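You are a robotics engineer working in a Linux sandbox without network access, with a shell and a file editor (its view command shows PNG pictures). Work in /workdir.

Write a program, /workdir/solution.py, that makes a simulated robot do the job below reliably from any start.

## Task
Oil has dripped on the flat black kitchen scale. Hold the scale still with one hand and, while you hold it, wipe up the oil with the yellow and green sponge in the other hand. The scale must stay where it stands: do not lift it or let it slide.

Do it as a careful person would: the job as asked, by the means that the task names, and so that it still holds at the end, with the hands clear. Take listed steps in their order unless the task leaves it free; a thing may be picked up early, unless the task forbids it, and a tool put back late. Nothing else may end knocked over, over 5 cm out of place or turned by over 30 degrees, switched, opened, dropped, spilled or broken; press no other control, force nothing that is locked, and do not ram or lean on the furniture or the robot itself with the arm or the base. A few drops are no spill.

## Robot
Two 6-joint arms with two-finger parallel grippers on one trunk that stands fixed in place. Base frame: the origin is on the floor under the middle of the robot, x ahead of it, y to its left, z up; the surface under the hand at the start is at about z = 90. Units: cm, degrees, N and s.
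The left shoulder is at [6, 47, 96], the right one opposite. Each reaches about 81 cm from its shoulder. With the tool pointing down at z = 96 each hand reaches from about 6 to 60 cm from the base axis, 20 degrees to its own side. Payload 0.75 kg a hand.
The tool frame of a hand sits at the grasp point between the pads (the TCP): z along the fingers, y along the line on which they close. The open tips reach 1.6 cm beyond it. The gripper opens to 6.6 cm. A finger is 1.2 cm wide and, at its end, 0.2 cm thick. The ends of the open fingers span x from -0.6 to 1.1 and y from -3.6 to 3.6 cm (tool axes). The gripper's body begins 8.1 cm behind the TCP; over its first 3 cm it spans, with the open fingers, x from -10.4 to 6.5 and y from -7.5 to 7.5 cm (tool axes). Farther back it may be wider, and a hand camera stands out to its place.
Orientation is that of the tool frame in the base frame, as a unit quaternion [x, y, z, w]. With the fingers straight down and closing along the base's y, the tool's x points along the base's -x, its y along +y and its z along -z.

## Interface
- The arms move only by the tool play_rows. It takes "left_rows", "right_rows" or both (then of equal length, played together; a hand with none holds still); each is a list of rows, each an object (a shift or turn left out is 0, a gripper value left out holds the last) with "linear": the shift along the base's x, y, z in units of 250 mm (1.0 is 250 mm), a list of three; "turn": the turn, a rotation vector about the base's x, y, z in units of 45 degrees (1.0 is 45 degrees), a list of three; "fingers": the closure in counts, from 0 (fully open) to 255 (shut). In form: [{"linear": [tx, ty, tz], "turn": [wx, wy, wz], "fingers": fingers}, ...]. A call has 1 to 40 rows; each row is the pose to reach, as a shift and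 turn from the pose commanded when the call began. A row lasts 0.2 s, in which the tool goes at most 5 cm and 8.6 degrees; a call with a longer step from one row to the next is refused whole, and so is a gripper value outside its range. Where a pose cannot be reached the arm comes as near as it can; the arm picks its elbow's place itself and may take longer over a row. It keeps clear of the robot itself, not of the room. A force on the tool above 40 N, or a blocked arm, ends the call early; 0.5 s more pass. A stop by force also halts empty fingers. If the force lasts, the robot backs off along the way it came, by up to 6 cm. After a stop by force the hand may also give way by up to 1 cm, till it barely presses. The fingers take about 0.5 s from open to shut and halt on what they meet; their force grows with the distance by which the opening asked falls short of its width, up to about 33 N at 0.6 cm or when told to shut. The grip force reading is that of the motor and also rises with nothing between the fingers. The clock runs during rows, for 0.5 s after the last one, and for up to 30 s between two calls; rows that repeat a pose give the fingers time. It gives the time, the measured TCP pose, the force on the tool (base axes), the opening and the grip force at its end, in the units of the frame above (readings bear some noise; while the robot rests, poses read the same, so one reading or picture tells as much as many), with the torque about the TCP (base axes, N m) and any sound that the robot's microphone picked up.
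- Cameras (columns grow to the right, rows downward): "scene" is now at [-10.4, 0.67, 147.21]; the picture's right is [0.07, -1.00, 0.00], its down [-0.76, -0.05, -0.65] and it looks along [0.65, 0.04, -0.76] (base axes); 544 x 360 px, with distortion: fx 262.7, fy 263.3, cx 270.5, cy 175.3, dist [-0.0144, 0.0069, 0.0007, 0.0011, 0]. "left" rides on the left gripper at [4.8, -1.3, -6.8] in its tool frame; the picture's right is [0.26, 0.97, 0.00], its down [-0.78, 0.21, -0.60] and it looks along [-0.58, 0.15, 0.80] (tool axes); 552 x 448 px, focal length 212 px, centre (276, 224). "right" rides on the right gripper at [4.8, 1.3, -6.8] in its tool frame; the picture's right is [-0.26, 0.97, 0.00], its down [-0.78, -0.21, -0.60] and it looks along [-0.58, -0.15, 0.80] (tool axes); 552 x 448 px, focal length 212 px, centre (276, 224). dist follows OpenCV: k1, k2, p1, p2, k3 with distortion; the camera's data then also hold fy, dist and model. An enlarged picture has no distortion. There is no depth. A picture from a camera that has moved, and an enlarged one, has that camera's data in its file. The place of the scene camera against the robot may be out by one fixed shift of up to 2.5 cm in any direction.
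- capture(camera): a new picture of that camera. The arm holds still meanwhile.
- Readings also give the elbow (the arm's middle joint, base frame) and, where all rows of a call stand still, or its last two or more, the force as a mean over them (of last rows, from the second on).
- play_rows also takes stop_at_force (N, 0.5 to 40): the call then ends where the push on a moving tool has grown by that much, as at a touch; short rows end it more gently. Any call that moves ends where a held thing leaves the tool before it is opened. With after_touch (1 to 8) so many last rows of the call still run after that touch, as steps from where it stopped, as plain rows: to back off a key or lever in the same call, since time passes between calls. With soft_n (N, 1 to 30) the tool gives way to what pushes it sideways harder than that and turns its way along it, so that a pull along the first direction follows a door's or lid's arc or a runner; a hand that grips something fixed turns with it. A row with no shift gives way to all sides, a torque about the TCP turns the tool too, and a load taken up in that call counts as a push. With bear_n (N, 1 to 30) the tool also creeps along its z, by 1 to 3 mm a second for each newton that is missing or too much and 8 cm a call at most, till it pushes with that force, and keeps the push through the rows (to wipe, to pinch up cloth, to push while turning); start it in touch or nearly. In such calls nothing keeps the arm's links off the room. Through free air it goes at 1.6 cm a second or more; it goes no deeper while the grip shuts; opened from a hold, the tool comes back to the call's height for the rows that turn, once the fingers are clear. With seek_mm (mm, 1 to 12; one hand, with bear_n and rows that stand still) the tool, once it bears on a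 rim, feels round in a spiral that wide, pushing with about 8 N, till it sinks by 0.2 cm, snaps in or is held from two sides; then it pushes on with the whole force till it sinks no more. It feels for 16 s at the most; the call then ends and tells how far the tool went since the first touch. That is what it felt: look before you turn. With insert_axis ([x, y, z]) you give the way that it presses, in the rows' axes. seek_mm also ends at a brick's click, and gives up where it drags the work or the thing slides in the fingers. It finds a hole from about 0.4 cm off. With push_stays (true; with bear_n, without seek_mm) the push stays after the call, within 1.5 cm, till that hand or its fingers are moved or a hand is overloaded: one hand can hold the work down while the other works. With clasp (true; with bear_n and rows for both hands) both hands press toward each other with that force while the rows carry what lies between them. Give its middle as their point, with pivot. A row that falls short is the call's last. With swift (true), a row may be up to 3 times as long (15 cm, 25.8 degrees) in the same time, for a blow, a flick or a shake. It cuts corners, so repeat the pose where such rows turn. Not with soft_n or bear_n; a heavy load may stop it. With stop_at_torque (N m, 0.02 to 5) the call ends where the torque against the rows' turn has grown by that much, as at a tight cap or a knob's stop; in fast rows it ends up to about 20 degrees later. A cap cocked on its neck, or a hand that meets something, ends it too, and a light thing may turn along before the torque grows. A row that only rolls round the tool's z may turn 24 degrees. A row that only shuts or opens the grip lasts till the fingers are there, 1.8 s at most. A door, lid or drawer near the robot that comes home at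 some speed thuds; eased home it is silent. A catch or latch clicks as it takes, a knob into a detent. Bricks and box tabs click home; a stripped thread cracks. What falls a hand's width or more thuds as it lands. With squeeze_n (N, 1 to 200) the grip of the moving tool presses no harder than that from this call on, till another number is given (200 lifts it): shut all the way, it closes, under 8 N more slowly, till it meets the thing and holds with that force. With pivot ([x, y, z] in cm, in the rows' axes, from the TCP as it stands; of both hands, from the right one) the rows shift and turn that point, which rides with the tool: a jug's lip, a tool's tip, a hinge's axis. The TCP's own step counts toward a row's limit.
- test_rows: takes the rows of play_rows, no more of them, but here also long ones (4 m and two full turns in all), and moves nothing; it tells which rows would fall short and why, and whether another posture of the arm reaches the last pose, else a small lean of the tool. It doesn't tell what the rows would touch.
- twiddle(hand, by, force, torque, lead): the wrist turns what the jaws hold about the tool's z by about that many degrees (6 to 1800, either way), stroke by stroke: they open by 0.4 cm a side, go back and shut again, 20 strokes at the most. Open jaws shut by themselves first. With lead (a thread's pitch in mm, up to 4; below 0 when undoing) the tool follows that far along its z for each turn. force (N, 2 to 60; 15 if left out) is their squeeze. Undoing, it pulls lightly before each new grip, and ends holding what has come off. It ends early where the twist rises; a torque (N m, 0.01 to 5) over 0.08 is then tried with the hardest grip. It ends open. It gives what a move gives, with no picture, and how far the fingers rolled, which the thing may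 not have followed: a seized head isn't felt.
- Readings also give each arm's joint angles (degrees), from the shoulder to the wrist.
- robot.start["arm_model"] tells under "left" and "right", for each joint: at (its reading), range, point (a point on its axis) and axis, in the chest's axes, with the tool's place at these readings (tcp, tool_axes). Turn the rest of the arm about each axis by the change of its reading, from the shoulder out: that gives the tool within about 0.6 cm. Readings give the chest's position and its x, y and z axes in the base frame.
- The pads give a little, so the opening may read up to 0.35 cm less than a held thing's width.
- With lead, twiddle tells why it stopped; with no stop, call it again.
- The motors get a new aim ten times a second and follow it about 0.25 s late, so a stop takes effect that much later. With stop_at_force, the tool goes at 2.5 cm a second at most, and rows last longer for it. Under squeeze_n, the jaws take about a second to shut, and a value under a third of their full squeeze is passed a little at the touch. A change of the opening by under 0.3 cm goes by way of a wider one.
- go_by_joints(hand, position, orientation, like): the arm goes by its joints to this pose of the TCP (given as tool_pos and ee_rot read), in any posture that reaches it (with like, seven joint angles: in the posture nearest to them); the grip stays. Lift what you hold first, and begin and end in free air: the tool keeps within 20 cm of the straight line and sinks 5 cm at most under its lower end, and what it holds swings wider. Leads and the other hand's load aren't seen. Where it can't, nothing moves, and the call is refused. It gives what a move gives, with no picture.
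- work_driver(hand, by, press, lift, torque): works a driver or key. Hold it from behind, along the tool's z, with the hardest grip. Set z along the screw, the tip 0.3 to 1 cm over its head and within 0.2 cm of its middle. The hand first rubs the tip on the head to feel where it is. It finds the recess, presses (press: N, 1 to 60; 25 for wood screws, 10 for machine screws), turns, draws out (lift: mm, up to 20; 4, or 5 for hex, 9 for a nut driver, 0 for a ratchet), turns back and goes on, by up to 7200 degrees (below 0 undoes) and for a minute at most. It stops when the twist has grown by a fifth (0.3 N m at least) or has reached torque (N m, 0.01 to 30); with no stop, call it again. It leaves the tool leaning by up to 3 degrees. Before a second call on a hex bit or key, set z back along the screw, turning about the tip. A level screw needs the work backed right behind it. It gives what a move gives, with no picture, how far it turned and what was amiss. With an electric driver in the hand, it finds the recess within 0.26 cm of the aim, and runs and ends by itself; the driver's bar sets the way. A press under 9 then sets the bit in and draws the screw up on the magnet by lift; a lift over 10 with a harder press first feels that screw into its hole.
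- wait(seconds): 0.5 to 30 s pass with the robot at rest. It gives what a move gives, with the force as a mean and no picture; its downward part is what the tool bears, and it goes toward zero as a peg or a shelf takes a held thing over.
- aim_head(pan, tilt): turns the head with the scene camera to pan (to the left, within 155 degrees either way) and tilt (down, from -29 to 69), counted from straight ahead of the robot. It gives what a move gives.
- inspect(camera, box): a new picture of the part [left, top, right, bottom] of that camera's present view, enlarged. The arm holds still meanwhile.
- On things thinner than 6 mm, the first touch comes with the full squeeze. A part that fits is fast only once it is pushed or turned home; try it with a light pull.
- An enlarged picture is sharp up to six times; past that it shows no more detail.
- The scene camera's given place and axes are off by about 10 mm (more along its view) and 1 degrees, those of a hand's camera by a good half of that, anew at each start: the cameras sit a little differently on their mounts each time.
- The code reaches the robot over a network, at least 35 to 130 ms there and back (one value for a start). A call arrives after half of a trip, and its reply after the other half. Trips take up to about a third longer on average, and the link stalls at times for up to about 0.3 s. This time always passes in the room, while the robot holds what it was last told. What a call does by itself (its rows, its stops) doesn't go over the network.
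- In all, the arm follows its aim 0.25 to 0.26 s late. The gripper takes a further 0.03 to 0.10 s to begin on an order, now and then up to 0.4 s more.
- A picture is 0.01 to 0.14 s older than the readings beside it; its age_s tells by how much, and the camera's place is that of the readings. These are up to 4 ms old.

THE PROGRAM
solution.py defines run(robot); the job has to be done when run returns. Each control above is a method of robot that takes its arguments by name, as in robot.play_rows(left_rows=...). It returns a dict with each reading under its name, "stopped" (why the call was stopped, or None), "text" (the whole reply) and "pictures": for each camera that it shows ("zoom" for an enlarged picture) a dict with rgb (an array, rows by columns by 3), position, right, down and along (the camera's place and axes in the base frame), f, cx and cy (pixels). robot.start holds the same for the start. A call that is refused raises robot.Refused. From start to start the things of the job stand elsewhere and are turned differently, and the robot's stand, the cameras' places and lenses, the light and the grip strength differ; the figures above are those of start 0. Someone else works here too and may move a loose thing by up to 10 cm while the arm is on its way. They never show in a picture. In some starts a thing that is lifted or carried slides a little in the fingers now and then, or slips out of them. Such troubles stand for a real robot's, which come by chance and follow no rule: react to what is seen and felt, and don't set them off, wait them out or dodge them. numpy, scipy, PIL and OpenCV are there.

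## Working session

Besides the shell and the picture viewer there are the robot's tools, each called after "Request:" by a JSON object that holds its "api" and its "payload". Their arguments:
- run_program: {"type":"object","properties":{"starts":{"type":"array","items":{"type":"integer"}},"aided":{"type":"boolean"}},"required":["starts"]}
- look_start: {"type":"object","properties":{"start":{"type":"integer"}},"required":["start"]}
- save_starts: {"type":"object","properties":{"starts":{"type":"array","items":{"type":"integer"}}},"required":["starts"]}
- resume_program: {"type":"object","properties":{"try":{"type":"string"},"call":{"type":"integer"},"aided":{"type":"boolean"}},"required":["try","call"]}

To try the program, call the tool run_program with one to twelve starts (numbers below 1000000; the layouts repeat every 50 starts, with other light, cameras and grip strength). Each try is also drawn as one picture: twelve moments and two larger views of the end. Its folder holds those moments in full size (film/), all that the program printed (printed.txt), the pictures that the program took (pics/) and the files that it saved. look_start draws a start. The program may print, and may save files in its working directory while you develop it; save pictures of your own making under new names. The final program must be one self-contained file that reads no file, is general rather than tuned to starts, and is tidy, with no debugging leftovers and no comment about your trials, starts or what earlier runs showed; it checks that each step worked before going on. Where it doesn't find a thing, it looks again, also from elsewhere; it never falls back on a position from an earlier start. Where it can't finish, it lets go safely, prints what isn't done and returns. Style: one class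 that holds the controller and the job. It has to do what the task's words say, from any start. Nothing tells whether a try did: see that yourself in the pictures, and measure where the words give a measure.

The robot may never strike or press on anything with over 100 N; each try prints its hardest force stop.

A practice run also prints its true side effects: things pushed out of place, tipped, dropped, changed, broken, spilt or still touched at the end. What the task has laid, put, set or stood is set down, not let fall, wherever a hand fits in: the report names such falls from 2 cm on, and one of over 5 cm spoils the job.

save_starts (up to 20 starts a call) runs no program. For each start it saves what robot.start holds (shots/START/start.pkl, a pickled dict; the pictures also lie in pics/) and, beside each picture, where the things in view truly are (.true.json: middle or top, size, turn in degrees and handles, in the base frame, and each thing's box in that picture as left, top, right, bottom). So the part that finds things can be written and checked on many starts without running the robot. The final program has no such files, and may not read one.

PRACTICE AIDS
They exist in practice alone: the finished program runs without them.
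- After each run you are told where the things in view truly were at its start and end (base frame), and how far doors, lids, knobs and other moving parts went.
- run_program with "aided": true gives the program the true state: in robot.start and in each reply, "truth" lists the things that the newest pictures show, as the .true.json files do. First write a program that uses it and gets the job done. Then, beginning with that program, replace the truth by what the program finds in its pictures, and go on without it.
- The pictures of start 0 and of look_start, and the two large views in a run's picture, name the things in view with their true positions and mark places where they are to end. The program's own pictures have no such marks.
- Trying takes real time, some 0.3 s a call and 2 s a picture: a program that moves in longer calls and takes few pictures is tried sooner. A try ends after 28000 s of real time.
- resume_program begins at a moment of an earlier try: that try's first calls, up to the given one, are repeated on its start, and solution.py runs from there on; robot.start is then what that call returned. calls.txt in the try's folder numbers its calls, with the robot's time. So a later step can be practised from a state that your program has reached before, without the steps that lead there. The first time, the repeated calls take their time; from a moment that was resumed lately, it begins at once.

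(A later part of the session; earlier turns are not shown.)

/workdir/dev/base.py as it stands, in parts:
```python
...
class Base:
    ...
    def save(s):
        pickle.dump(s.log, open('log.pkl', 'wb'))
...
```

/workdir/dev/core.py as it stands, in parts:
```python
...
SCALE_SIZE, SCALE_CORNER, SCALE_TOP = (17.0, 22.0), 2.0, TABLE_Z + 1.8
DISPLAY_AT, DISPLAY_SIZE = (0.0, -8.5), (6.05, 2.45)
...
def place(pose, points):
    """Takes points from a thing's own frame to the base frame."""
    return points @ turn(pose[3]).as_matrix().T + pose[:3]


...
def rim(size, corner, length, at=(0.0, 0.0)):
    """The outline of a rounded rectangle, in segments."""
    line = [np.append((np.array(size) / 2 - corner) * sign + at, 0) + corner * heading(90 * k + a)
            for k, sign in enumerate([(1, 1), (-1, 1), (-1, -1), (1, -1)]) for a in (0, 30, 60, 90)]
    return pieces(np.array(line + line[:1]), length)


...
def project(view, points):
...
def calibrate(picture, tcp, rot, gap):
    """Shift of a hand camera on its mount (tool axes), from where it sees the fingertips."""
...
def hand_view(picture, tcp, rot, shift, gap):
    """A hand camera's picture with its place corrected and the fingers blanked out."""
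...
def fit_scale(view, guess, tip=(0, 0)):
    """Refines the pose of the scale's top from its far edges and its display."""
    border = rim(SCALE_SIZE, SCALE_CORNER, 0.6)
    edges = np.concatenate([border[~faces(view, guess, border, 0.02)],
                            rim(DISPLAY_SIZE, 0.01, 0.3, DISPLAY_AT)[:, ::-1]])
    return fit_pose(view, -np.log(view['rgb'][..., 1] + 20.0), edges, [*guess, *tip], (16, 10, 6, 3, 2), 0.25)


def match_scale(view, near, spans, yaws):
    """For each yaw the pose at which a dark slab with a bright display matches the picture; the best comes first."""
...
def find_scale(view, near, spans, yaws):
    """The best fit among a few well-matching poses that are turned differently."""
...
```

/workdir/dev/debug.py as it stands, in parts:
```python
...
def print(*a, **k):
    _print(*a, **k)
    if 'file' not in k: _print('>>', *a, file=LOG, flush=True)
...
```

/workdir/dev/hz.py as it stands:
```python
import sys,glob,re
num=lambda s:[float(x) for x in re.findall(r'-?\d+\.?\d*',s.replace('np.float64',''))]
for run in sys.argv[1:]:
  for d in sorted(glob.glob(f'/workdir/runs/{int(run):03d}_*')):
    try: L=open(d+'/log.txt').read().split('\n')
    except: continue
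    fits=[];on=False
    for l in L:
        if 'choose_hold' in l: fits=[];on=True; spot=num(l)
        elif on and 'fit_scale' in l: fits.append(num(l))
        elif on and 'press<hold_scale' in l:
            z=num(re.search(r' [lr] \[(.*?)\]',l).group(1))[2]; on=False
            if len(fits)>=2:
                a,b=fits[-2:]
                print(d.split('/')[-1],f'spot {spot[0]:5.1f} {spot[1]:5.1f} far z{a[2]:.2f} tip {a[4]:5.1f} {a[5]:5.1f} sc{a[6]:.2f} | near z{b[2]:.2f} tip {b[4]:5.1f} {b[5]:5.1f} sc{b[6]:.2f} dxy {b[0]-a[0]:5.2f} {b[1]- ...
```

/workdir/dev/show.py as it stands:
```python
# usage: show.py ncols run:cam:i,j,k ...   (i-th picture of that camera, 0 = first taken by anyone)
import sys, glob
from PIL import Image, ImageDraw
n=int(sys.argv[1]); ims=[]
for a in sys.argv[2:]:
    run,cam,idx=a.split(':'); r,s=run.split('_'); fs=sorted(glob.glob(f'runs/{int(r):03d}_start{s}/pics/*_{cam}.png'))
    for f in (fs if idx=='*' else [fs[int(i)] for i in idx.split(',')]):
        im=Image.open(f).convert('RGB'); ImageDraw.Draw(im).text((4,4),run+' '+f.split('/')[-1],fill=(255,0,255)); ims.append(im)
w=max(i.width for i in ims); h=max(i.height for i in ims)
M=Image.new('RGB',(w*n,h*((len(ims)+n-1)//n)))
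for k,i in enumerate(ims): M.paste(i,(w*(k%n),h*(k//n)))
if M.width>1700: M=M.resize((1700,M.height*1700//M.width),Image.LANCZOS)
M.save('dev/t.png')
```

View /workdir/dev/t.png

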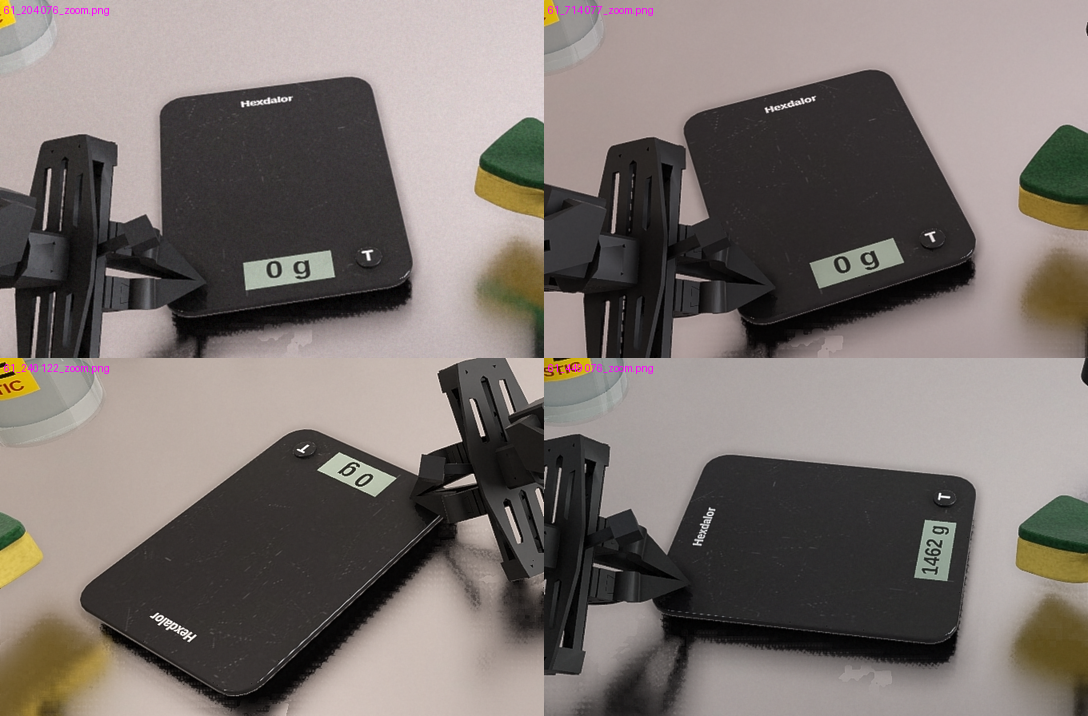

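View /workdir/runs/061_start204/film.png

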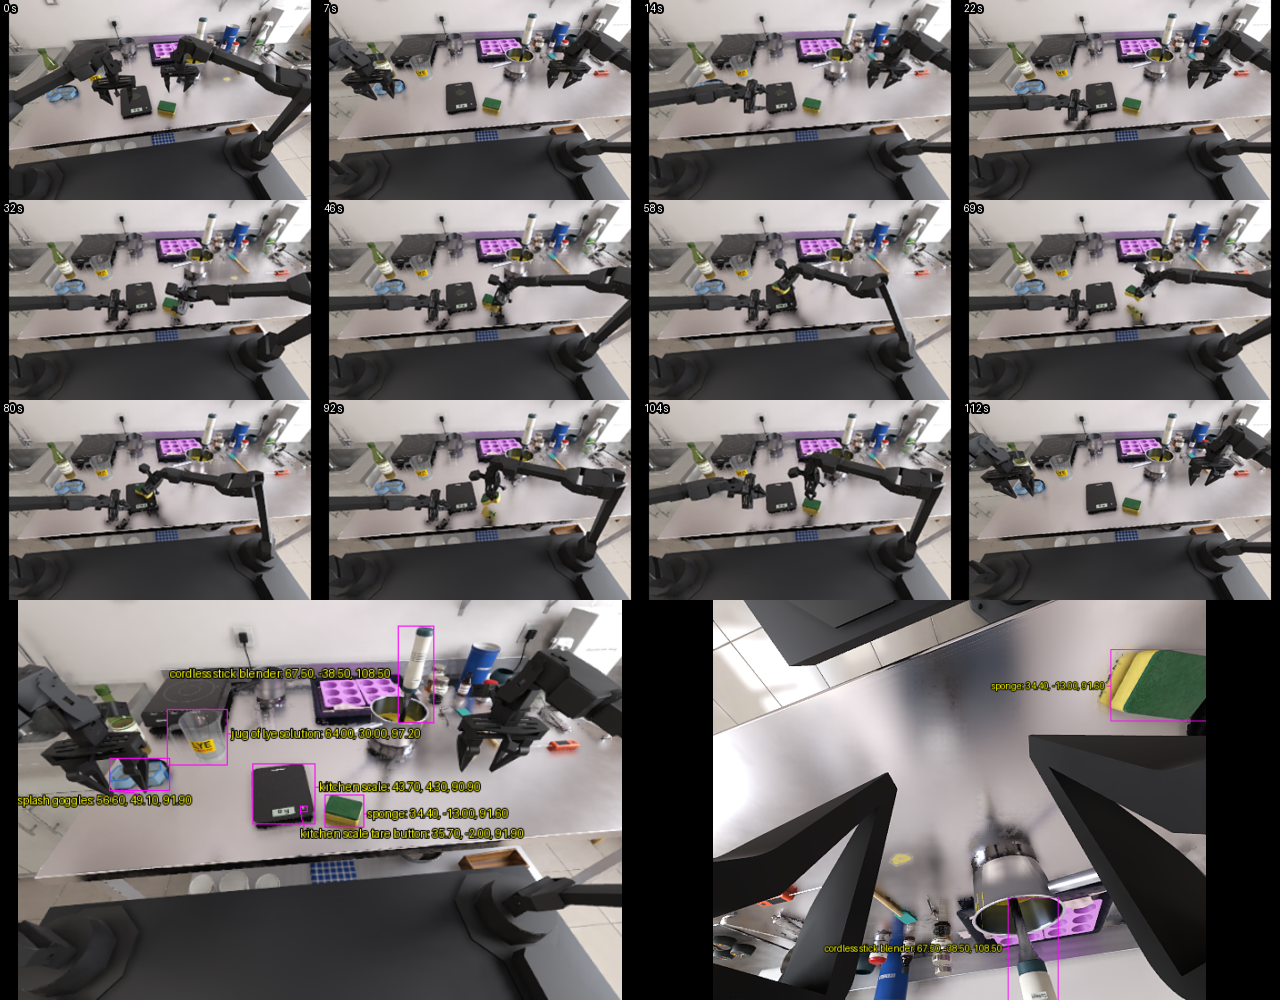

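```bash
cd /workdir && python dev/hz.py 53 54 60 | cut -c1-40,130-200; for d in runs/060_*; do echo $d $(grep choose_hold $d/log.txt | tail -1 | cut -c1-60) $(grep 'press<hold_scale' $d/log.txt | tail -1 | cut -c1-330); done
```

```text
053_start116 spot  -6.2  -9.1 far z91.40z 92.93 z-far 1.53 z-near 1.52
053_start117 spot   6.5   8.9 far z92.01z 93.17 z-far 1.16 z-near 0.67
053_start118 spot  -6.5   8.9 far z91.96z 93.44 z-far 1.48 z-near 1.37
053_start119 spot   6.6   8.7 far z91.47z 92.99 z-far 1.52 z-near 1.47
053_start120 spot   6.4   9.1 far z92.31z 93.44 z-far 1.13 z-near 0.01
053_start120 spot   6.4   9.1 far z92.29z 93.44 z-far 1.15 z-near -0.01
053_start120 spot   6.4   9.1 far z92.33z 93.42 z-far 1.09 z-near 0.02
053_start120 spot   6.4   9.1 far z92.34z 93.44 z-far 1.10 z-near 0.12
053_start121 spot  -6.5  -8.9 far z91.69z 93.08 z-far 1.39 z-near 1.32
053_start122 spot  -6.4  -9.1 far z91.91z 93.39 z-far 1.48 z-near 1.42
053_start123 spot   6.5   8.9 far z91.68z 92.92 z-far 1.24 z-near 0.96
053_start137 spot   6.5   8.9 far z91.66z 93.17 z-far 1.51 z-near 1.38
053_start145 spot   6.6   8.7 far z92.10z 93.46 z-far 1.36 z-near 1.48
053_start153 spot  -6.6  -8.7 far z91.14z 92.92 z-far 1.78 z-near 1.49
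053_start163 spot  -6.5   8.9 far z91.93z 93.16 z-far 1.23 z-near 1.35
054_start126 spot  -6.5   8.9 far z91.46z 92.73 z-far 1.27 z-near 1.16
054_start127 spot  -6.6  -8.7 far z91.75z 93.07 z-far 1.32 z-near 1.38
054_start128 spot  -6.4  -9.1 far z91.74z 93.22 z-far 1.48 z-near 1.37
054_start129 spot  -6.4   9.1 far z91.87z 93.29 z-far 1.42 z-near 1.19
054_start130 spot  -6.2  -9.1 far z92.50z 93.66 z-far 1.16 z-near 1.19
054_start131 spot  -6.5   8.9 far z92.30z 93.55 z-far 1.25 z-near 1.03
054_start132 spot   6.4   9.1 far z92.42z 93.54 z-far 1.12 z-near 1.37
054_start133 spot  -6.4   9.1 far z92.26z 93.13 z-far 0.87 z-near 0.91
054_start134 spot  -6.4   9.1 far z92.52z 93.98 z-far 1.46 z-near 0.47
054_start170 spot   6.4   9.1 far z92.37z 93.45 z-far 1.08 z-near -0.04
054_start190 spot  -6.6  -8.7 far z90.87z 93.04 z-far 2.17 z-near 1.88
060_start125 spot  -6.6  -8.7 far z90.94z 92.51 z-far 1.57 z-near 1.47
060_start135 spot   6.5   8.9 far z92.56z 93.45 z-far 0.89 z-near 0.93
060_start136 spot  -6.5  -8.9 far z91.62z 93.55 z-far 1.93 z-near 1.61
060_start138 spot  -2.1  -9.1 far z91.36z 93.04 z-far 1.68 z-near 1.63
060_start139 spot  -6.6  -8.7 far z92.18z 93.36 z-far 1.18 z-near 1.37
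060_start141 spot  -6.5  -8.9 far z91.64z 93.35 z-far 1.71 z-near 1.32
060_start142 spot  -6.4  -9.1 far z90.82z 92.57 z-far 1.75 z-near 1.49
060_start143 spot  -6.2  -9.1 far z91.31z 93.10 z-far 1.79 z-near 1.60
060_start144 spot  -6.5  -8.9 far z90.88z 92.82 z-far 1.94 z-near 1.79
060_start150 spot  -6.6  -8.7 far z91.42z 92.94 z-far 1.52 z-near 1.50
060_start152 spot  -6.6   8.7 far z90.61z 93.87 z-far 3.26 z-near 3.15
060_start152 spot  -6.6   8.7 far z91.51z 93.90 z-far 2.39 z-near 2.15
060_start195 spot   6.6   8.7 far z93.03z 93.43 z-far 0.40 z-near 1.29
runs/060_start125 choose_hold (array([-6.6, -8.7, 0. ]), np.float64(-52.5 17 21.0 press<hold_scale l [36.98 14.48 92.51] st 33.8 F [0.1, 1.6, 14.6] gap 0.0 16.5 H
runs/060_start135 choose_hold (array([6.55, 8.9 , 0. ]), np.float64(-61.5 17 21.3 press<hold_scale l [34.43 16.37 93.45] st 31.7 F [-1.2, 3.1, 13.7] gap 0.0 20.9 H
runs/060_start136 choose_hold (array([-6.55, -8.9 , 0. ]), np.float64(-5 17 20.7 press<hold_scale l [34.48 15.67 93.55] st 31.8 F [-1.7, 2.4, 14.2] gap 0.0 21.4 H
runs/060_start138 choose_hold (array([-2.07, -9.1 , 0. ]), np.float64(-6 17 20.2 press<hold_scale l [46.58 12.85 93.04] st 43.6 F [2.7, 0.7, 13.8] gap 0.0 22.8 H
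runs/060_start139 choose_hold (array([-6.6, -8.7, 0. ]), np.float64(-66.5 17 20.8 press<hold_scale l [34.24 12.62 93.36] st 34.3 F [-0.5, 2.9, 14.3] gap 0.0 26.0 H
runs/060_start141 choose_hold (array([-6.55, -8.9 , 0. ]), np.float64(-6 17 20.9 press<hold_scale l [31.1 4.11 93.35] st 38.6 F [0.7, -1.2, 14.8] gap 0.0 20.7 H
runs/060_start142 choose_hold (array([-6.4 , -9.05, 0. ]), np.float64(-5 17 20.3 press<hold_scale l [36.89 14.03 92.57] st 34.0 F [-1.4, 0.7, 16.6] gap 0.0 19.6 H
runs/060_start143 choose_hold (array([-6.2, -9.1, 0. ]), np.float64(-55.7 17 20.8 press<hold_scale l [40.91 17.14 93.1 ] st 35.5 F [-3.5, 3.4, 14.9] gap 0.0 23.3 H
runs/060_start144 choose_hold (array([-6.55, -8.9 , 0. ]), np.float64(-6 18 21.7 press<hold_scale l [41.21 20.87 92.82] st 34.8 F [-1.2, 1.8, 15.3] gap 0.0 17.1 H
runs/060_start150 choose_hold (array([-6.6, -8.7, 0. ]), np.float64(-62.7 17 19.8 press<hold_scale l [33.89 17.32 92.94] st 30.7 F [-3.9, 4.5, 15.2] gap 0.0 26.2 H
runs/060_start152 choose_hold (array([-6.6, 8.7, 0. ]), np.float64(-85.6 35 45.0 press<hold_scale l [43.32 15.72 93.9 ] st 42.4 F [0.1, 3.2, 13.8] gap 0.0 19.0 H
runs/060_start195 choose_hold (array([6.6, 8.7, 0. ]), np.float64(-79.6099 17 21.6 press<hold_scale l [39.1 9.94 93.43] st 40.8 F [1.8, 2.0, 13.3] gap 0.0 25.9 H
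```

Request:
{"api": "run_program", "payload": {"starts": [73100,41851,902652,15503,66055,238807,5258,777011,31313,480065,9116,120269]}}

```text
start 73100: the program ran to its end; ended at 149 s after 101 calls; force stops 0; side effects: none; picture: runs/062_start73100/film.png
truly, at the start (base frame, cm): sponge middle [47.0, -7.9, 91.6]; kitchen scale middle [43.0, 10.0, 90.9], turned -90.0 degrees; kitchen scale tare button middle [34.4, 4.5, 91.9], slid to -0.0 (shut 0.0, open 0.2); jug of lye solution middle [64.0, 35.0, 97.2], turned 110.0 degrees
truly, at the end (base frame, cm): sponge middle [44.3, -7.6, 91.6]; kitchen scale middle [43.1, 9.9, 90.9], turned -90.0 degrees; kitchen scale tare button middle [34.5, 4.4, 91.9], slid to -0.0 (shut 0.0, open 0.2); splash goggles middle [56.6, 54.1, 91.9], turned -87.0 degrees; jug of lye solution middle [64.0, 35.0, 97.2], turned 110.0 degrees; cordless stick blender middle [67.5, -33.5, 108.5], turned -90.0 degrees
truly, parts that move: kitchen scale tare button slides from 0 (shut) to 2 (open) mm: -0 at the start, -0 to -0 on the way, -0 at the end
Done: wiping up the oil.
Done: putting the sponge back.
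Done: taking the hands away.

start 41851: the program ran to its end; ended at 115 s after 84 calls; force stops 0; side effects: none; picture: runs/062_start41851/film.png
truly, at the start (base frame, cm): sponge middle [42.6, -6.5, 91.6]; kitchen scale middle [43.0, 10.0, 90.9], turned -90.0 degrees; kitchen scale tare button middle [34.4, 4.5, 91.9], slid to -0.0 (shut 0.0, open 0.2); jug of lye solution middle [64.0, 35.0, 97.2], turned 110.0 degrees; splash goggles middle [56.6, 54.1, 91.9], turned -87.0 degrees
truly, at the end (base frame, cm): sponge middle [43.2, -5.9, 91.6]; kitchen scale middle [43.1, 9.9, 90.9], turned -90.0 degrees; kitchen scale tare button middle [34.5, 4.4, 91.9], slid to -0.0 (shut 0.0, open 0.2); jug of lye solution middle [64.0, 35.0, 97.2], turned 110.0 degrees; splash goggles middle [56.6, 54.1, 91.9], turned -87.0 degrees; cordless stick blender middle [67.5, -33.5, 108.5], turned -90.0 degrees
truly, parts that move: kitchen scale tare button slides from 0 (shut) to 2 (open) mm: -0 at the start, -0 to -0 on the way, -0 at the end
Done: wiping up the oil.
Done: putting the sponge back.
Done: taking the hands away.

start 902652: the program ran to its end; ended at 114 s after 82 calls; force stops 0; side effects: none; picture: runs/062_start902652/film.png
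truly, at the start (base frame, cm): sponge middle [46.9, -18.8, 91.6]; kitchen scale middle [42.0, 3.3, 90.9], turned -40.0 degrees; kitchen scale tare button middle [40.7, -6.8, 91.9], slid to -0.0 (shut 0.0, open 0.2); cordless stick blender middle [67.5, -38.5, 108.5], turned -90.0 degrees; jug of lye solution middle [64.0, 30.0, 97.2], turned 110.0 degrees
truly, at the end (base frame, cm): sponge middle [45.2, -19.5, 91.6]; kitchen scale middle [42.0, 3.2, 90.9], turned -41.0 degrees; splash goggles middle [56.6, 49.1, 91.9], turned -87.0 degrees; jug of lye solution middle [64.0, 30.0, 97.2], turned 110.0 degrees; cordless stick blender middle [67.5, -38.5, 108.5], turned -90.0 degrees; kitchen scale tare button middle [40.6, -6.9, 91.9], slid to -0.0 (shut 0.0, open 0.2); saucepan of soap batter middle [68.5, -31.4, 96.3], turned -90.0 degrees; lid middle [68.0, 54.0, 113.3], turned -70.0 degrees
truly, parts that move: kitchen scale tare button slides from 0 (shut) to 2 (open) mm: -0 at the start, -0 to -0 on the way, -0 at the end; induction plate heat dial turns from 210 (shut) to 0 (open) degrees: 210 at the start, 210 to 210 on the way, 210 at the end
Done: wiping up the oil.
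Done: putting the sponge back.
Done: taking the hands away.

start 15503: the program ran to its end; ended at 112 s after 81 calls; force stops 0; side effects: none; picture: runs/062_start15503/film.png
truly, at the start (base frame, cm): sponge middle [30.5, -15.8, 91.6]; kitchen scale middle [43.0, 0.0, 90.9], turned -90.0 degrees; kitchen scale tare button middle [34.4, -5.5, 91.9], slid to -0.0 (shut 0.0, open 0.2); jug of lye solution middle [64.0, 25.0, 97.2], turned 110.0 degrees; cordless stick blender middle [67.5, -43.5, 108.5], turned -90.0 degrees
truly, at the end (base frame, cm): sponge middle [30.5, -15.7, 91.6]; kitchen scale middle [43.1, -0.1, 90.9], turned -90.0 degrees; splash goggles middle [56.6, 44.1, 91.9], turned -87.0 degrees; cordless stick blender middle [67.5, -43.5, 108.5], turned -90.0 degrees; jug of lye solution middle [64.0, 25.0, 97.2], turned 110.0 degrees; kitchen scale tare button middle [34.5, -5.6, 91.9], slid to -0.0 (shut 0.0, open 0.2); lid middle [68.0, 49.0, 113.3], turned -70.0 degrees; saucepan of soap batter middle [68.5, -36.4, 96.3], turned -90.0 degrees; bottle of olive oil middle [68.0, 49.0, 101.9], turned -70.0 degrees
truly, parts that move: kitchen scale tare button slides from 0 (shut) to 2 (open) mm: -0 at the start, -0 to -0 on the way, -0 at the end
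Done: wiping up the oil.
Done: putting the sponge back.
Done: taking the hands away.

start 66055: the program ran to its end; ended at 178 s after 119 calls; force stops 0; side effects: none; picture: runs/062_start66055/film.png
truly, at the start (base frame, cm): sponge middle [44.9, -11.5, 91.6]; kitchen scale middle [41.3, 9.6, 90.9], turned -107.0 degrees; kitchen scale tare button middle [31.5, 6.9, 91.9], slid to -0.0 (shut 0.0, open 0.2); probe thermometer middle [58.0, -87.1, 90.9], turned -90.0 degrees
truly, at the end (base frame, cm): sponge middle [43.9, -12.2, 91.6]; kitchen scale middle [41.4, 9.4, 90.9], turned -108.0 degrees; kitchen scale tare button middle [31.5, 6.8, 91.9], slid to -0.0 (shut 0.0, open 0.2); splash goggles middle [56.6, 54.1, 91.9], turned -87.0 degrees; jug of lye solution middle [64.0, 35.0, 97.2], turned 110.0 degrees; cordless stick blender middle [67.5, -33.5, 108.5], turned -90.0 degrees
truly, parts that move: kitchen scale tare button slides from 0 (shut) to 2 (open) mm: -0 at the start, -0 to -0 on the way, -0 at the end
Done: wiping up the oil.
Done: putting the sponge back.
Done: taking the hands away.

start 238807: the program ran to its end; ended at 92 s after 76 calls; force stops 0; side effects: none; picture: runs/062_start238807/film.png
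truly, at the start (base frame, cm): sponge middle [41.4, -10.7, 91.6]; kitchen scale middle [42.8, 7.0, 90.9], turned 168.0 degrees; kitchen scale tare button middle [39.3, 16.6, 91.9], slid to -0.0 (shut 0.0, open 0.2); jug of lye solution middle [64.0, 30.0, 97.2], turned 110.0 degrees
truly, at the end (base frame, cm): sponge middle [41.4, -10.7, 91.6]; kitchen scale middle [42.8, 7.0, 90.9], turned 168.0 degrees; kitchen scale tare button middle [39.3, 16.6, 91.9], slid to -0.0 (shut 0.0, open 0.2); splash goggles middle [56.6, 49.1, 91.9], turned -87.0 degrees; jug of lye solution middle [64.0, 30.0, 97.2], turned 110.0 degrees; cordless stick blender middle [67.5, -38.5, 108.5], turned -90.0 degrees; saucepan of soap batter middle [68.5, -31.4, 96.3], turned -90.0 degrees; lid middle [68.0, 54.0, 113.3], turned -70.0 degrees
truly, parts that move: kitchen scale tare button slides from 0 (shut) to 2 (open) mm: -0 at the start, -0 to -0 on the way, -0 at the end; induction plate heat dial turns from 210 (shut) to 0 (open) degrees: 210 at the start, 210 to 210 on the way, 210 at the end
Setback: the left camera does not see the scale where it was expected.
Setback: the left camera does not see the scale where it was expected.
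Setback: the left camera does not see the scale where it was expected.
Setback: the left camera does not see the scale where it was expected.
Setback: the left camera does not see the scale where it was expected.
Setback: the left camera does not see the scale where it was expected.
Setback: the left camera does not see the scale where it was expected.
Setback: the left camera does not see the scale where it was expected.
Not done: wiping up the oil.
Done: putting the sponge back.
Done: taking the hands away.

start 5258: the program ran to its end; ended at 116 s after 83 calls; force stops 0; side effects: none; picture: runs/062_start5258/film.png
truly, at the start (base frame, cm): sponge middle [37.6, -24.1, 91.6]; kitchen scale middle [44.5, 0.1, 90.9], turned -121.0 degrees; kitchen scale tare button middle [34.3, -0.2, 91.9], slid to -0.0 (shut 0.0, open 0.2); jug of lye solution middle [64.0, 25.0, 97.2], turned 110.0 degrees
truly, at the end (base frame, cm): sponge middle [36.6, -23.4, 91.6]; kitchen scale middle [44.5, 0.0, 90.9], turned -121.0 degrees; splash goggles middle [56.6, 44.1, 91.9], turned -87.0 degrees; kitchen scale tare button middle [34.3, -0.3, 91.9], slid to -0.0 (shut 0.0, open 0.2); cordless stick blender middle [67.5, -43.5, 108.5], turned -90.0 degrees; jug of lye solution middle [64.0, 25.0, 97.2], turned 110.0 degrees; lid middle [68.0, 49.0, 113.3], turned -70.0 degrees; saucepan of soap batter middle [68.5, -36.4, 96.3], turned -90.0 degrees
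truly, parts that move: kitchen scale tare button slides from 0 (shut) to 2 (open) mm: -0 at the start, -0 to -0 on the way, -0 at the end
Done: wiping up the oil.
Done: putting the sponge back.
Done: taking the hands away.

start 777011: the program ran to its end; ended at 115 s after 82 calls; force stops 0; side effects: none; picture: runs/062_start777011/film.png
truly, at the start (base frame, cm): sponge middle [33.8, -22.9, 91.6]; kitchen scale middle [42.0, 11.1, 90.9], turned -6.0 degrees; kitchen scale tare button middle [46.5, 2.0, 91.9], slid to -0.0 (shut 0.0, open 0.2)
truly, at the end (base frame, cm): sponge middle [33.7, -22.1, 91.6]; kitchen scale middle [42.1, 11.0, 90.9], turned -6.0 degrees; splash goggles middle [56.6, 54.1, 91.9], turned -87.0 degrees; jug of lye solution middle [64.0, 35.0, 97.2], turned 110.0 degrees; cordless stick blender middle [67.5, -33.5, 108.5], turned -90.0 degrees; kitchen scale tare button middle [46.6, 1.9, 91.9], slid to -0.0 (shut 0.0, open 0.2)
truly, parts that move: kitchen scale tare button slides from 0 (shut) to 2 (open) mm: -0 at the start, -0 to -0 on the way, -0 at the end
Done: wiping up the oil.
Done: putting the sponge back.
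Done: taking the hands away.

start 31313: the program ran to its end; ended at 110 s after 79 calls; force stops 0; side effects: none; picture: runs/062_start31313/film.png
truly, at the start (base frame, cm): sponge middle [46.7, -8.6, 91.6]; kitchen scale middle [43.9, 10.1, 90.9], turned 2.0 degrees; probe thermometer middle [58.0, -87.1, 90.9], turned -90.0 degrees; jug of lye solution middle [64.0, 35.0, 97.2], turned 110.0 degrees; spatula with a wooden handle middle [73.5, -68.5, 90.6], turned -178.0 degrees
truly, at the end (base frame, cm): sponge middle [44.9, -9.8, 91.6]; kitchen scale middle [44.0, 10.0, 90.9], turned 2.0 degrees; jug of lye solution middle [64.0, 35.0, 97.2], turned 110.0 degrees; splash goggles middle [56.6, 54.1, 91.9], turned -87.0 degrees; cordless stick blender middle [67.5, -33.5, 108.5], turned -90.0 degrees; kitchen scale tare button middle [49.8, 1.6, 91.9], slid to -0.0 (shut 0.0, open 0.2); saucepan of soap batter middle [68.5, -26.5, 96.3], turned -90.0 degrees
truly, parts that move: kitchen scale tare button slides from 0 (shut) to 2 (open) mm: -0 at the start, -0 to -0 on the way, -0 at the end
Done: wiping up the oil.
Done: putting the sponge back.
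Done: taking the hands away.

start 480065: the program ran to its end; ended at 113 s after 80 calls; force stops 0; side effects: none; picture: runs/062_start480065/film.png
truly, at the start (base frame, cm): sponge middle [46.9, -13.2, 91.6]; kitchen scale middle [44.6, 4.1, 90.9], turned -85.0 degrees; kitchen scale tare button middle [36.5, -2.2, 91.9], slid to -0.0 (shut 0.0, open 0.2); probe thermometer middle [58.0, -92.1, 90.9], turned -90.0 degrees; jug of lye solution middle [64.0, 30.0, 97.2], turned 110.0 degrees
truly, at the end (base frame, cm): sponge middle [44.7, -13.2, 91.6]; kitchen scale middle [44.7, 4.0, 90.9], turned -85.0 degrees; splash goggles middle [56.6, 49.1, 91.9], turned -87.0 degrees; jug of lye solution middle [64.0, 30.0, 97.2], turned 110.0 degrees; cordless stick blender middle [67.5, -38.5, 108.5], turned -90.0 degrees; kitchen scale tare button middle [36.6, -2.2, 91.9], slid to -0.0 (shut 0.0, open 0.2); saucepan of soap batter middle [68.5, -31.5, 96.3], turned -90.0 degrees
truly, parts that move: kitchen scale tare button slides from 0 (shut) to 2 (open) mm: -0 at the start, -0 to -0 on the way, -0 at the end
Done: wiping up the oil.
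Done: putting the sponge back.
Done: taking the hands away.

start 9116: the program ran to its end; ended at 122 s after 84 calls; force stops 0; side effects: none; picture: runs/062_start9116/film.png
truly, at the start (base frame, cm): sponge middle [45.8, -24.6, 91.6]; kitchen scale middle [43.1, -1.0, 90.9], turned -150.0 degrees; kitchen scale tare button middle [34.0, 3.7, 91.9], slid to -0.0 (shut 0.0, open 0.2); cordless stick blender middle [67.5, -43.5, 108.5], turned -90.0 degrees; jug of lye solution middle [64.0, 25.0, 97.2], turned 110.0 degrees; saucepan of soap batter middle [68.5, -36.4, 96.3], turned -90.0 degrees
truly, at the end (base frame, cm): sponge middle [45.4, -24.5, 91.6]; kitchen scale middle [43.1, -1.1, 90.9], turned -150.0 degrees; splash goggles middle [56.6, 44.1, 91.9], turned -87.0 degrees; kitchen scale tare button middle [34.1, 3.6, 91.9], slid to -0.0 (shut 0.0, open 0.2); cordless stick blender middle [67.5, -43.5, 108.5], turned -90.0 degrees; jug of lye solution middle [64.0, 25.0, 97.2], turned 110.0 degrees; lid middle [68.0, 49.0, 113.3], turned -70.0 degrees; bottle of olive oil middle [68.0, 49.0, 101.9], turned -70.0 degrees
truly, parts that move: kitchen scale tare button slides from 0 (shut) to 2 (open) mm: -0 at the start, -0 to -0 on the way, -0 at the end; induction plate heat dial turns from 210 (shut) to 0 (open) degrees: 210 at the start, 210 to 210 on the way, 210 at the end
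Done: wiping up the oil.
Done: putting the sponge back.
Done: taking the hands away.

start 120269: the program ran to its end; ended at 137 s after 93 calls; force stops 0; side effects: none; picture: runs/062_start120269/film.png
truly, at the start (base frame, cm): sponge middle [27.7, -19.4, 91.6]; kitchen scale middle [41.9, 4.0, 90.9], turned 104.0 degrees; kitchen scale tare button middle [48.9, 11.4, 91.9], slid to -0.0 (shut 0.0, open 0.2); cordless stick blender middle [67.5, -38.5, 108.5], turned -90.0 degrees; jug of lye solution middle [64.0, 30.0, 97.2], turned 110.0 degrees; saucepan of soap batter middle [68.5, -31.4, 96.3], turned -90.0 degrees
truly, at the end (base frame, cm): sponge middle [28.2, -18.3, 91.6]; kitchen scale middle [42.0, 3.9, 90.9], turned 104.0 degrees; kitchen scale tare button middle [48.9, 11.4, 91.9], slid to -0.0 (shut 0.0, open 0.2); splash goggles middle [56.6, 49.1, 91.9], turned -87.0 degrees; jug of lye solution middle [64.0, 30.0, 97.2], turned 110.0 degrees; cordless stick blender middle [67.5, -38.5, 108.5], turned -90.0 degrees; saucepan of soap batter middle [68.5, -31.4, 96.3], turned -90.0 degrees
truly, parts that move: kitchen scale tare button slides from 0 (shut) to 2 (open) mm: -0 at the start, -0 to -0 on the way, -0 at the end
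Done: wiping up the oil.
Done: putting the sponge back.
Done: taking the hands away.
```

```bash
cd /workdir && ls runs/062_start238807/pics | grep png | head -30; python dev/show.py 3 62_238807:left:0,1,2,3,4 62_238807:zoom:0; cat dev/evhold.py | head -40; cat runs/062_start238807/pics/$(ls runs/062_start238807/pics | grep left.json | sed -n 3p)
```

```text
000_left.png
000_right.png
000_scene.png
002_left.png
005_right.png
007_scene.png
008_zoom.png
010_scene.png
011_zoom.png
013_left.png
016_scene.png
017_zoom.png
021_scene.png
022_zoom.png
024_left.png
027_scene.png
028_zoom.png
032_scene.png
033_zoom.png
035_left.png
038_scene.png
039_zoom.png
043_scene.png
044_zoom.png
046_left.png
049_scene.png
050_zoom.png
054_scene.png
055_zoom.png
057_left.png
exec(open('dev/evplan.py').read().split("if __name__")[0])
def clear(sc):
    oil=place(sc,np.array([0,2.3,0])); t=choose_tilt(oil); spot,R=choose_hold(sc,oil,t,EYE)
    P=place(sc,spot)-1.6*R.apply(UP)+R.apply(gripper(0)); T=cKDTree(P); az=bearing(oil-SHOULDER['right']); H=pointing(az,t).apply(gripper(3.8))
    cl=min(T.query(H+2.3*UP+oil+c)[0].min() for c in turn(az).apply(LOOP))
    cs=min(T.query(turn(az).apply(block((-3.2,5.8),(-3,3),(0,3.2)))+oil+c)[0].min() for c in turn(az).apply(LOOP))
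    v=T.query(np.concatenate([oil+block((-2,2),(-2,2),(0,0),cell=2)+u*(EYE-oil) for u in np.arange(0,.5,.02)]))[0].min()
    return spot,cl,cs,v,P[:,0].max()
for k in range(40):
    s,cl,cs,v,x=clear(truth(k)[0])
    if min(cl,cs,v)<2.6: print(k,s[:2],'hand %.1f sponge %.1f view %.1f x %.0f'%(cl,cs,v,x))
for x,y in ((42,0),(49,0),(49,11),(42,11)):
    r=np.array([clear(np.array([x,y,91.8,w]))[1:] for w in range(0,360,20)]); print(x,y,'min',r.min(0),'at',r.argmin(0)*20,'xmax',r[:,3].max().round())
{"position": [47.79, 13.95, 113.56], "right": [-0.8692, -0.3292, -0.3688], "down": [-0.3777, 0.9236, 0.0658], "along": [0.3189, 0.1965, -0.9272], "f": 212.3, "cx": 276.0, "cy": 224.0, "age_s": 0.025}
```

View /workdir/dev/t.png

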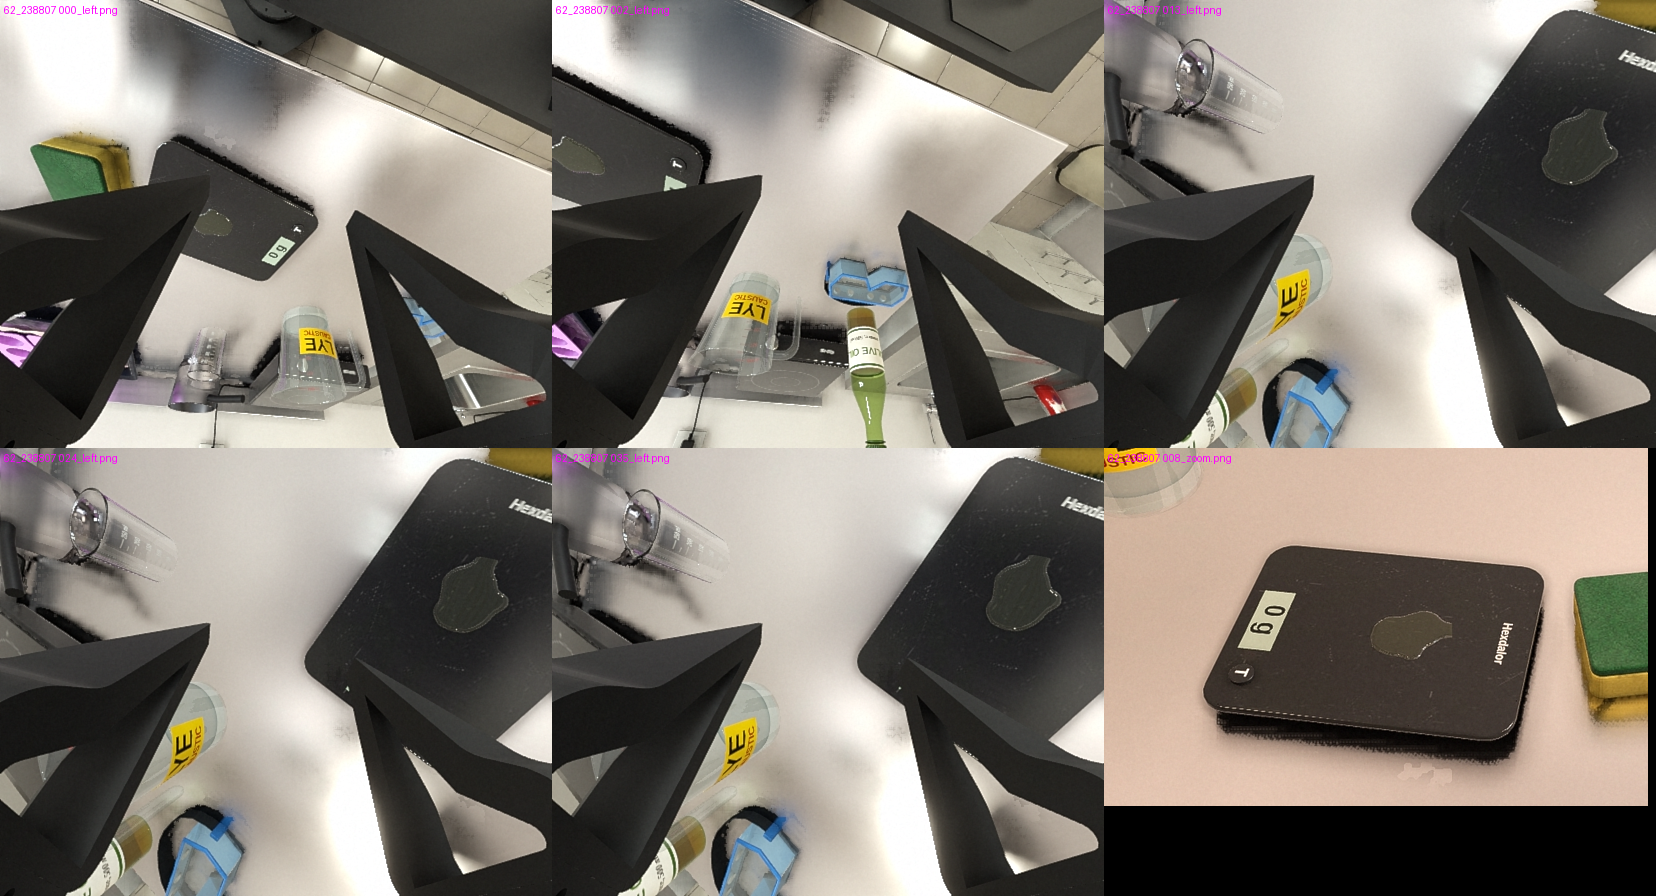

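```bash
cd /workdir && cat dev/evfar.py; echo ------; cat dev/evnear2.py; echo -----; cat dev/base.py | head -60
```

```text
exec(open('dev/evplan.py').read().split("if __name__")[0])
for k in range(40):
    sc,sp=truth(k); oil=place(sc,np.array([0,2.3,0])); t=choose_tilt(oil)
    ob=cKDTree(place(sc,block((-8.5,8.5),(-11,11),(0,0)))); sp[2]=93.2; s=choose_grasp(sp,t,ob)
    if too_far(s)>-1: print(k,t,round(too_far(s),1),end=' | ')
------
import pickle,numpy as np
exec(open('/workdir/dev/core.py').read())
cases=pickle.load(open('dev/near.pkl','rb'))
def fs(view,guess,tip,s,slope=0.02):
    border = rim(SCALE_SIZE, SCALE_CORNER, 0.6)
    edges = np.concatenate([border[~faces(view, guess, border, slope)], rim(DISPLAY_SIZE, 0.01, 0.3, DISPLAY_AT)[:, ::-1]])
    p,sc=fit_edges(-np.log(view['rgb'][..., 1] + 20.0), lambda p: project(tipped(view, p[4:]), place(p, edges)), [*guess,*tip], np.array([3,3,1.5,10,s,s]), (16,10,6,3,2),0.25)
    return p,sc
out=[]
for name,vs,far,z,R in cases:
    off=-1.6*R.apply(UP)[2]; row=[z[2]-off-far[2]]; txt=f'{name:14s} sl {np.degrees(np.arccos(off/1.6)):.0f} far {row[0]:5.2f} sc{far[6]:.2f}'
    for s,slope in ((4,.02),(1,.02),(.5,.02),(4,-.05),(1,-.05),(4,.1)):
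        p,sc=fs(vs[1],far[:4],far[4:6],s,slope); row.append(z[2]-off-p[2]); txt+=f' | {row[-1]:5.2f} sc{sc:.2f}'
    print(txt); out.append(row)
out=np.array(out); np.set_printoptions(precision=2); print(out.mean(0),out.std(0),out.min(0),out.max(0),sep='\n')
-----
import pickle, time
import numpy as np
from scipy.spatial.transform import Rotation as Rot
np.set_printoptions(precision=2, suppress=True, linewidth=200)

def down(yaw):
    return Rot.from_euler('z', yaw, degrees=True) * Rot.from_quat([0, 1, 0, 0])

class Base:
    def __init__(s, robot):
        s.robot = robot; s.last = robot.start; s.log = []
    def note(s, r, tag):
        s.last = {**s.last, **r}
        s.log.append((tag, r))
        return r
    def pos(s, h): return np.array(s.last[h + '_tool_pos'], float)
    def rot(s, h): return Rot.from_quat(s.last[h + '_ee_rot'])
    def rows(s, h, p, R, n, fingers=None):
        d = np.array(p, float) - s.pos(h); w = (R * s.rot(h).inv()).as_rotvec(degrees=True)
        out = []
        for i in range(1, n + 1):
            t = i / n
            row = {'linear': (d * t / 25).tolist(), 'turn': (w * t / 45).tolist()}
            if fingers is not None: row['fingers'] = fingers
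            out.append(row)
        return out
    def move(s, goals, step=3.5, tag='', fingers=None, hold=1, **kw):
        n = 1
        for h, (p, R) in goals.items():
            n = max(n, int(np.ceil(np.linalg.norm(np.array(p) - s.pos(h)) / step)), int(np.ceil(np.degrees((R * s.rot(h).inv()).magnitude()) / 7)))
        a = {}
        for h, (p, R) in goals.items():
            r = s.rows(h, p, R, n, fingers); a[h + '_rows'] = r + r[-1:] * hold
        r = s.note(s.robot.play_rows(**a, **kw), tag)
        for h, (p, R) in goals.items():
            print(tag, h, 't', r['time'], 'at', s.pos(h), 'err', s.pos(h) - p, (s.rot(h) * R.inv()).as_rotvec(degrees=True), 'F', r[h + '_contact_force'], 'gap', r[h + '_finger_gap'], r[h + '_grip_force'], r['stopped'], list(r.get('pictures', {})))
        return r
    def cap(s, c, tag=''):
        return s.note(s.robot.capture(camera=c), tag or 'cap')
    def save(s):
        pickle.dump(s.log, open('log.pkl', 'wb'))
    def truth(s, r=None):
        t = (r or s.last)['truth']
        if isinstance(t, dict): t = t['things']
        return {x['name']: x for x in t}
```

```bash
cd /workdir && cat > dev/replay.py <<'E'
import json,glob,os,numpy as np
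from PIL import Image
exec(open('/workdir/dev/core.py').read()+open('/workdir/dev/plan.py').read())
np.set_printoptions(precision=2,suppress=True,linewidth=220)
def load(f):
    j=json.load(open(f[:-4]+'.json')); v={k:(np.array(x) if isinstance(x,list) else x) for k,x in j.items()}
    v['rgb']=np.array(Image.open(f).convert('RGB')); return v
_M={}
for h,p,q in (('left',[26.16,12.63,113.07],[0.001,1.0,0.004,-0.002]),('right',[34.86,-69.33,107.19],[0.0,1.0,0.011,-0.015])):
    j=json.load(open(f'/workdir/start0/pics/000_{h}.json')); R=Rot.from_quat(q)
    _M[h]=(R.inv().apply(np.array(j['position'])-p),R.inv().apply([j['right'],j['down'],j['along']]))
def hand_pose(v,h):
    R=Rot.align_vectors([v['right'],v['down'],v['along']],_M[h][1])[0]
    return v['position']-R.apply(_M[h][0]),R
def hold_case(d,h='left'):
    fs=sorted(glob.glob(d+'/pics/*.png')); ls=[f for f in fs if f.endswith(f'_{h}.png') and not os.path.basename(f).startswith('000')]
    v=load(ls[0]); shift,sc=calibrate(v,*hand_pose(v,h),6.6)
    z=[f for f in fs if f.endswith('zoom.png') and f<ls[1]][-1]; s=[f for f in fs if f.endswith('scene.png') and f<z][-1]
    fit=find_scale(load(s),(44,5),(20,32),range(0,360,5)); fit=fit_scale(load(z),fit['pose'])
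    pose=np.array([*fit['pose'][:2],SCALE_TOP,fit['pose'][3]])
    views=[]
    for f in ls[1:3]:
        v=load(f); tcp,R=hand_pose(v,h); views.append((hand_view(v,tcp,R,shift,6.6),tcp,R))
    return pose,views,shift
E
cat > /tmp/a.py <<'E'
exec(open('/workdir/dev/replay.py').read())
pose,views,shift=hold_case('/workdir/runs/062_start238807'); print(pose,shift)
ims=[]
for v,tcp,R in views:
    print(tcp)
    ms=match_scale(v,pose,(6,6),pose[3]+np.arange(-8,9,4)); print(np.array(ms))
    for g in (ms[0],pose):
        f=fit_scale(v,g); print(f['pose'],f['tip'],f['score'])
        im=np.nan_to_num(v['rgb'],nan=128).astype(np.uint8).copy()
        e=np.concatenate([rim(SCALE_SIZE,SCALE_CORNER,.6),rim(DISPLAY_SIZE,.01,.3,DISPLAY_AT)])[:,0]
        for p in project(v,place(np.array(g),e)): cv2.circle(im,tuple(np.int32(p)),1,(255,0,0),-1)
        for p in project(f['view'],place(f['pose'],e)): cv2.circle(im,tuple(np.int32(p)),1,(0,255,0),-1)
        ims.append(im)
Image.fromarray(np.vstack([np.hstack(ims[:2]),np.hstack(ims[2:])])).save('/workdir/dev/t.png')
E
python /tmp/a.py
```

```text
[ 43.53   6.75  91.8  166.98] [ 0.15 -0.29  0.1 ]
[ 50.48  15.42 105.72]
[[ 45.53  11.55  91.8  158.98]
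 [ 42.73   9.15  91.8  162.98]
 [ 42.33   7.15  91.8  166.98]
 [ 42.73   7.15  91.8  170.98]
 [ 43.13   7.15  91.8  174.98]]
[ 42.99  10.97  91.43 165.33] [-0.53  0.15] 0.3953488372093023
[ 42.26   7.87  91.56 165.56] [-1.97  0.35] 1.0
[ 50.21  15.27 105.74]
[[ 45.13  11.55  91.8  158.98]
 [ 45.13  11.55  91.8  162.98]
 [ 42.33   6.75  91.8  166.98]
 [ 42.73   6.75  91.8  170.98]
 [ 43.13   6.75  91.8  174.98]]
[ 42.95  10.47  91.36 165.35] [-0.53 -0.12] 0.5063291139240507
[ 42.27   7.82  91.54 165.6 ] [-2.02  0.28] 0.9846153846153847
```

View /workdir/dev/t.png

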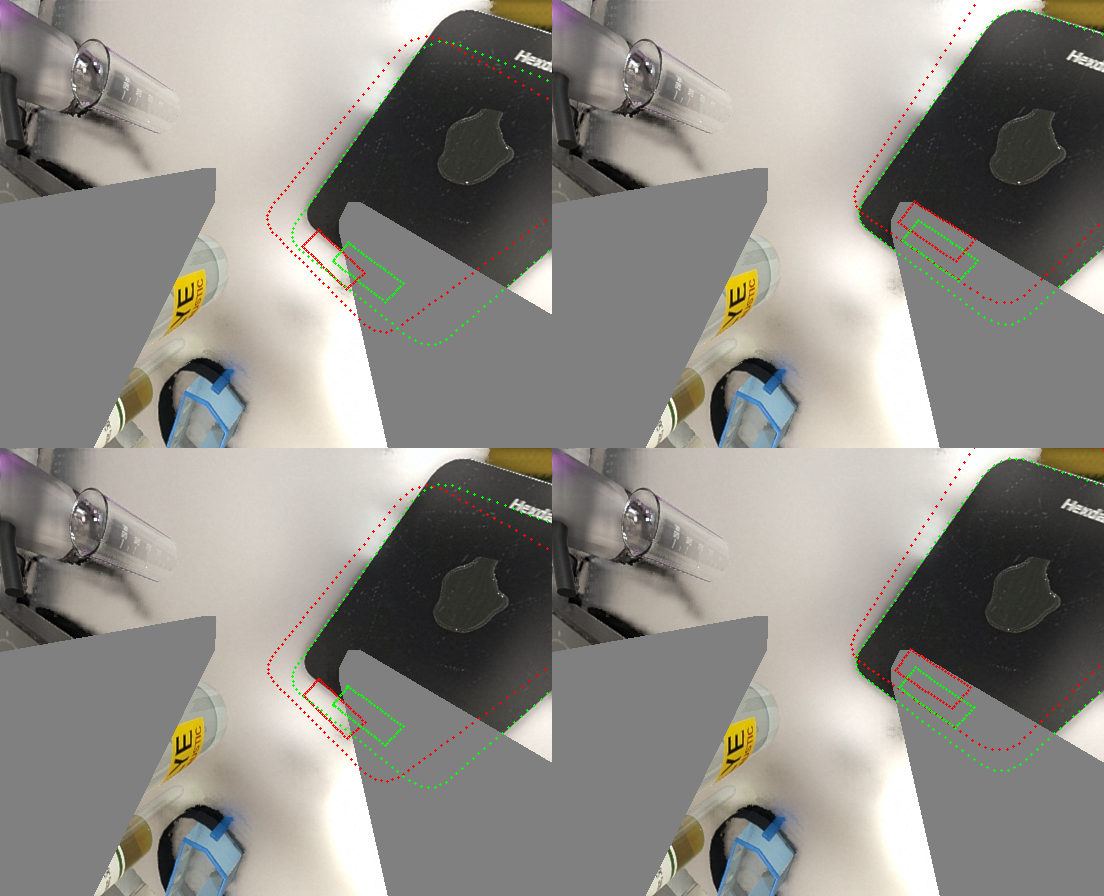

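```bash
cd /workdir && nproc && cat > /tmp/b.py <<'E'
exec(open('/workdir/dev/replay.py').read())
import pickle
from multiprocessing import Pool
def one(d):
    try:
        if 'aim_head' not in open(d+'/calls.txt').read(): return None
        src=open(d+'/solution.py').read()
        if 'for height in (13, 6)' not in src: return None
        n=int(d.split('start')[1])%50
        if n==40: return None
        pose,views,shift=hold_case(d)
        if len(views)<2 or not 103<views[0][1][2]<109: return None
        return d.split('/')[-1],pose,[(dict(v,rgb=v['rgb'].astype(np.float16)),t,R) for v,t,R in views]
    except Exception as e: return None
if __name__=='__main__':
    ds=sorted(glob.glob('/workdir/runs/*_start*'))
    with Pool(4) as p: cs=[c for c in p.map(one,ds) if c]
    print(len(cs)); pickle.dump(cs,open('/tmp/holds.pkl','wb'))
E
time python /tmp/b.py
```

```text
2
197
real	0m50.751s
user	1m34.605s
sys	0m3.227s
```

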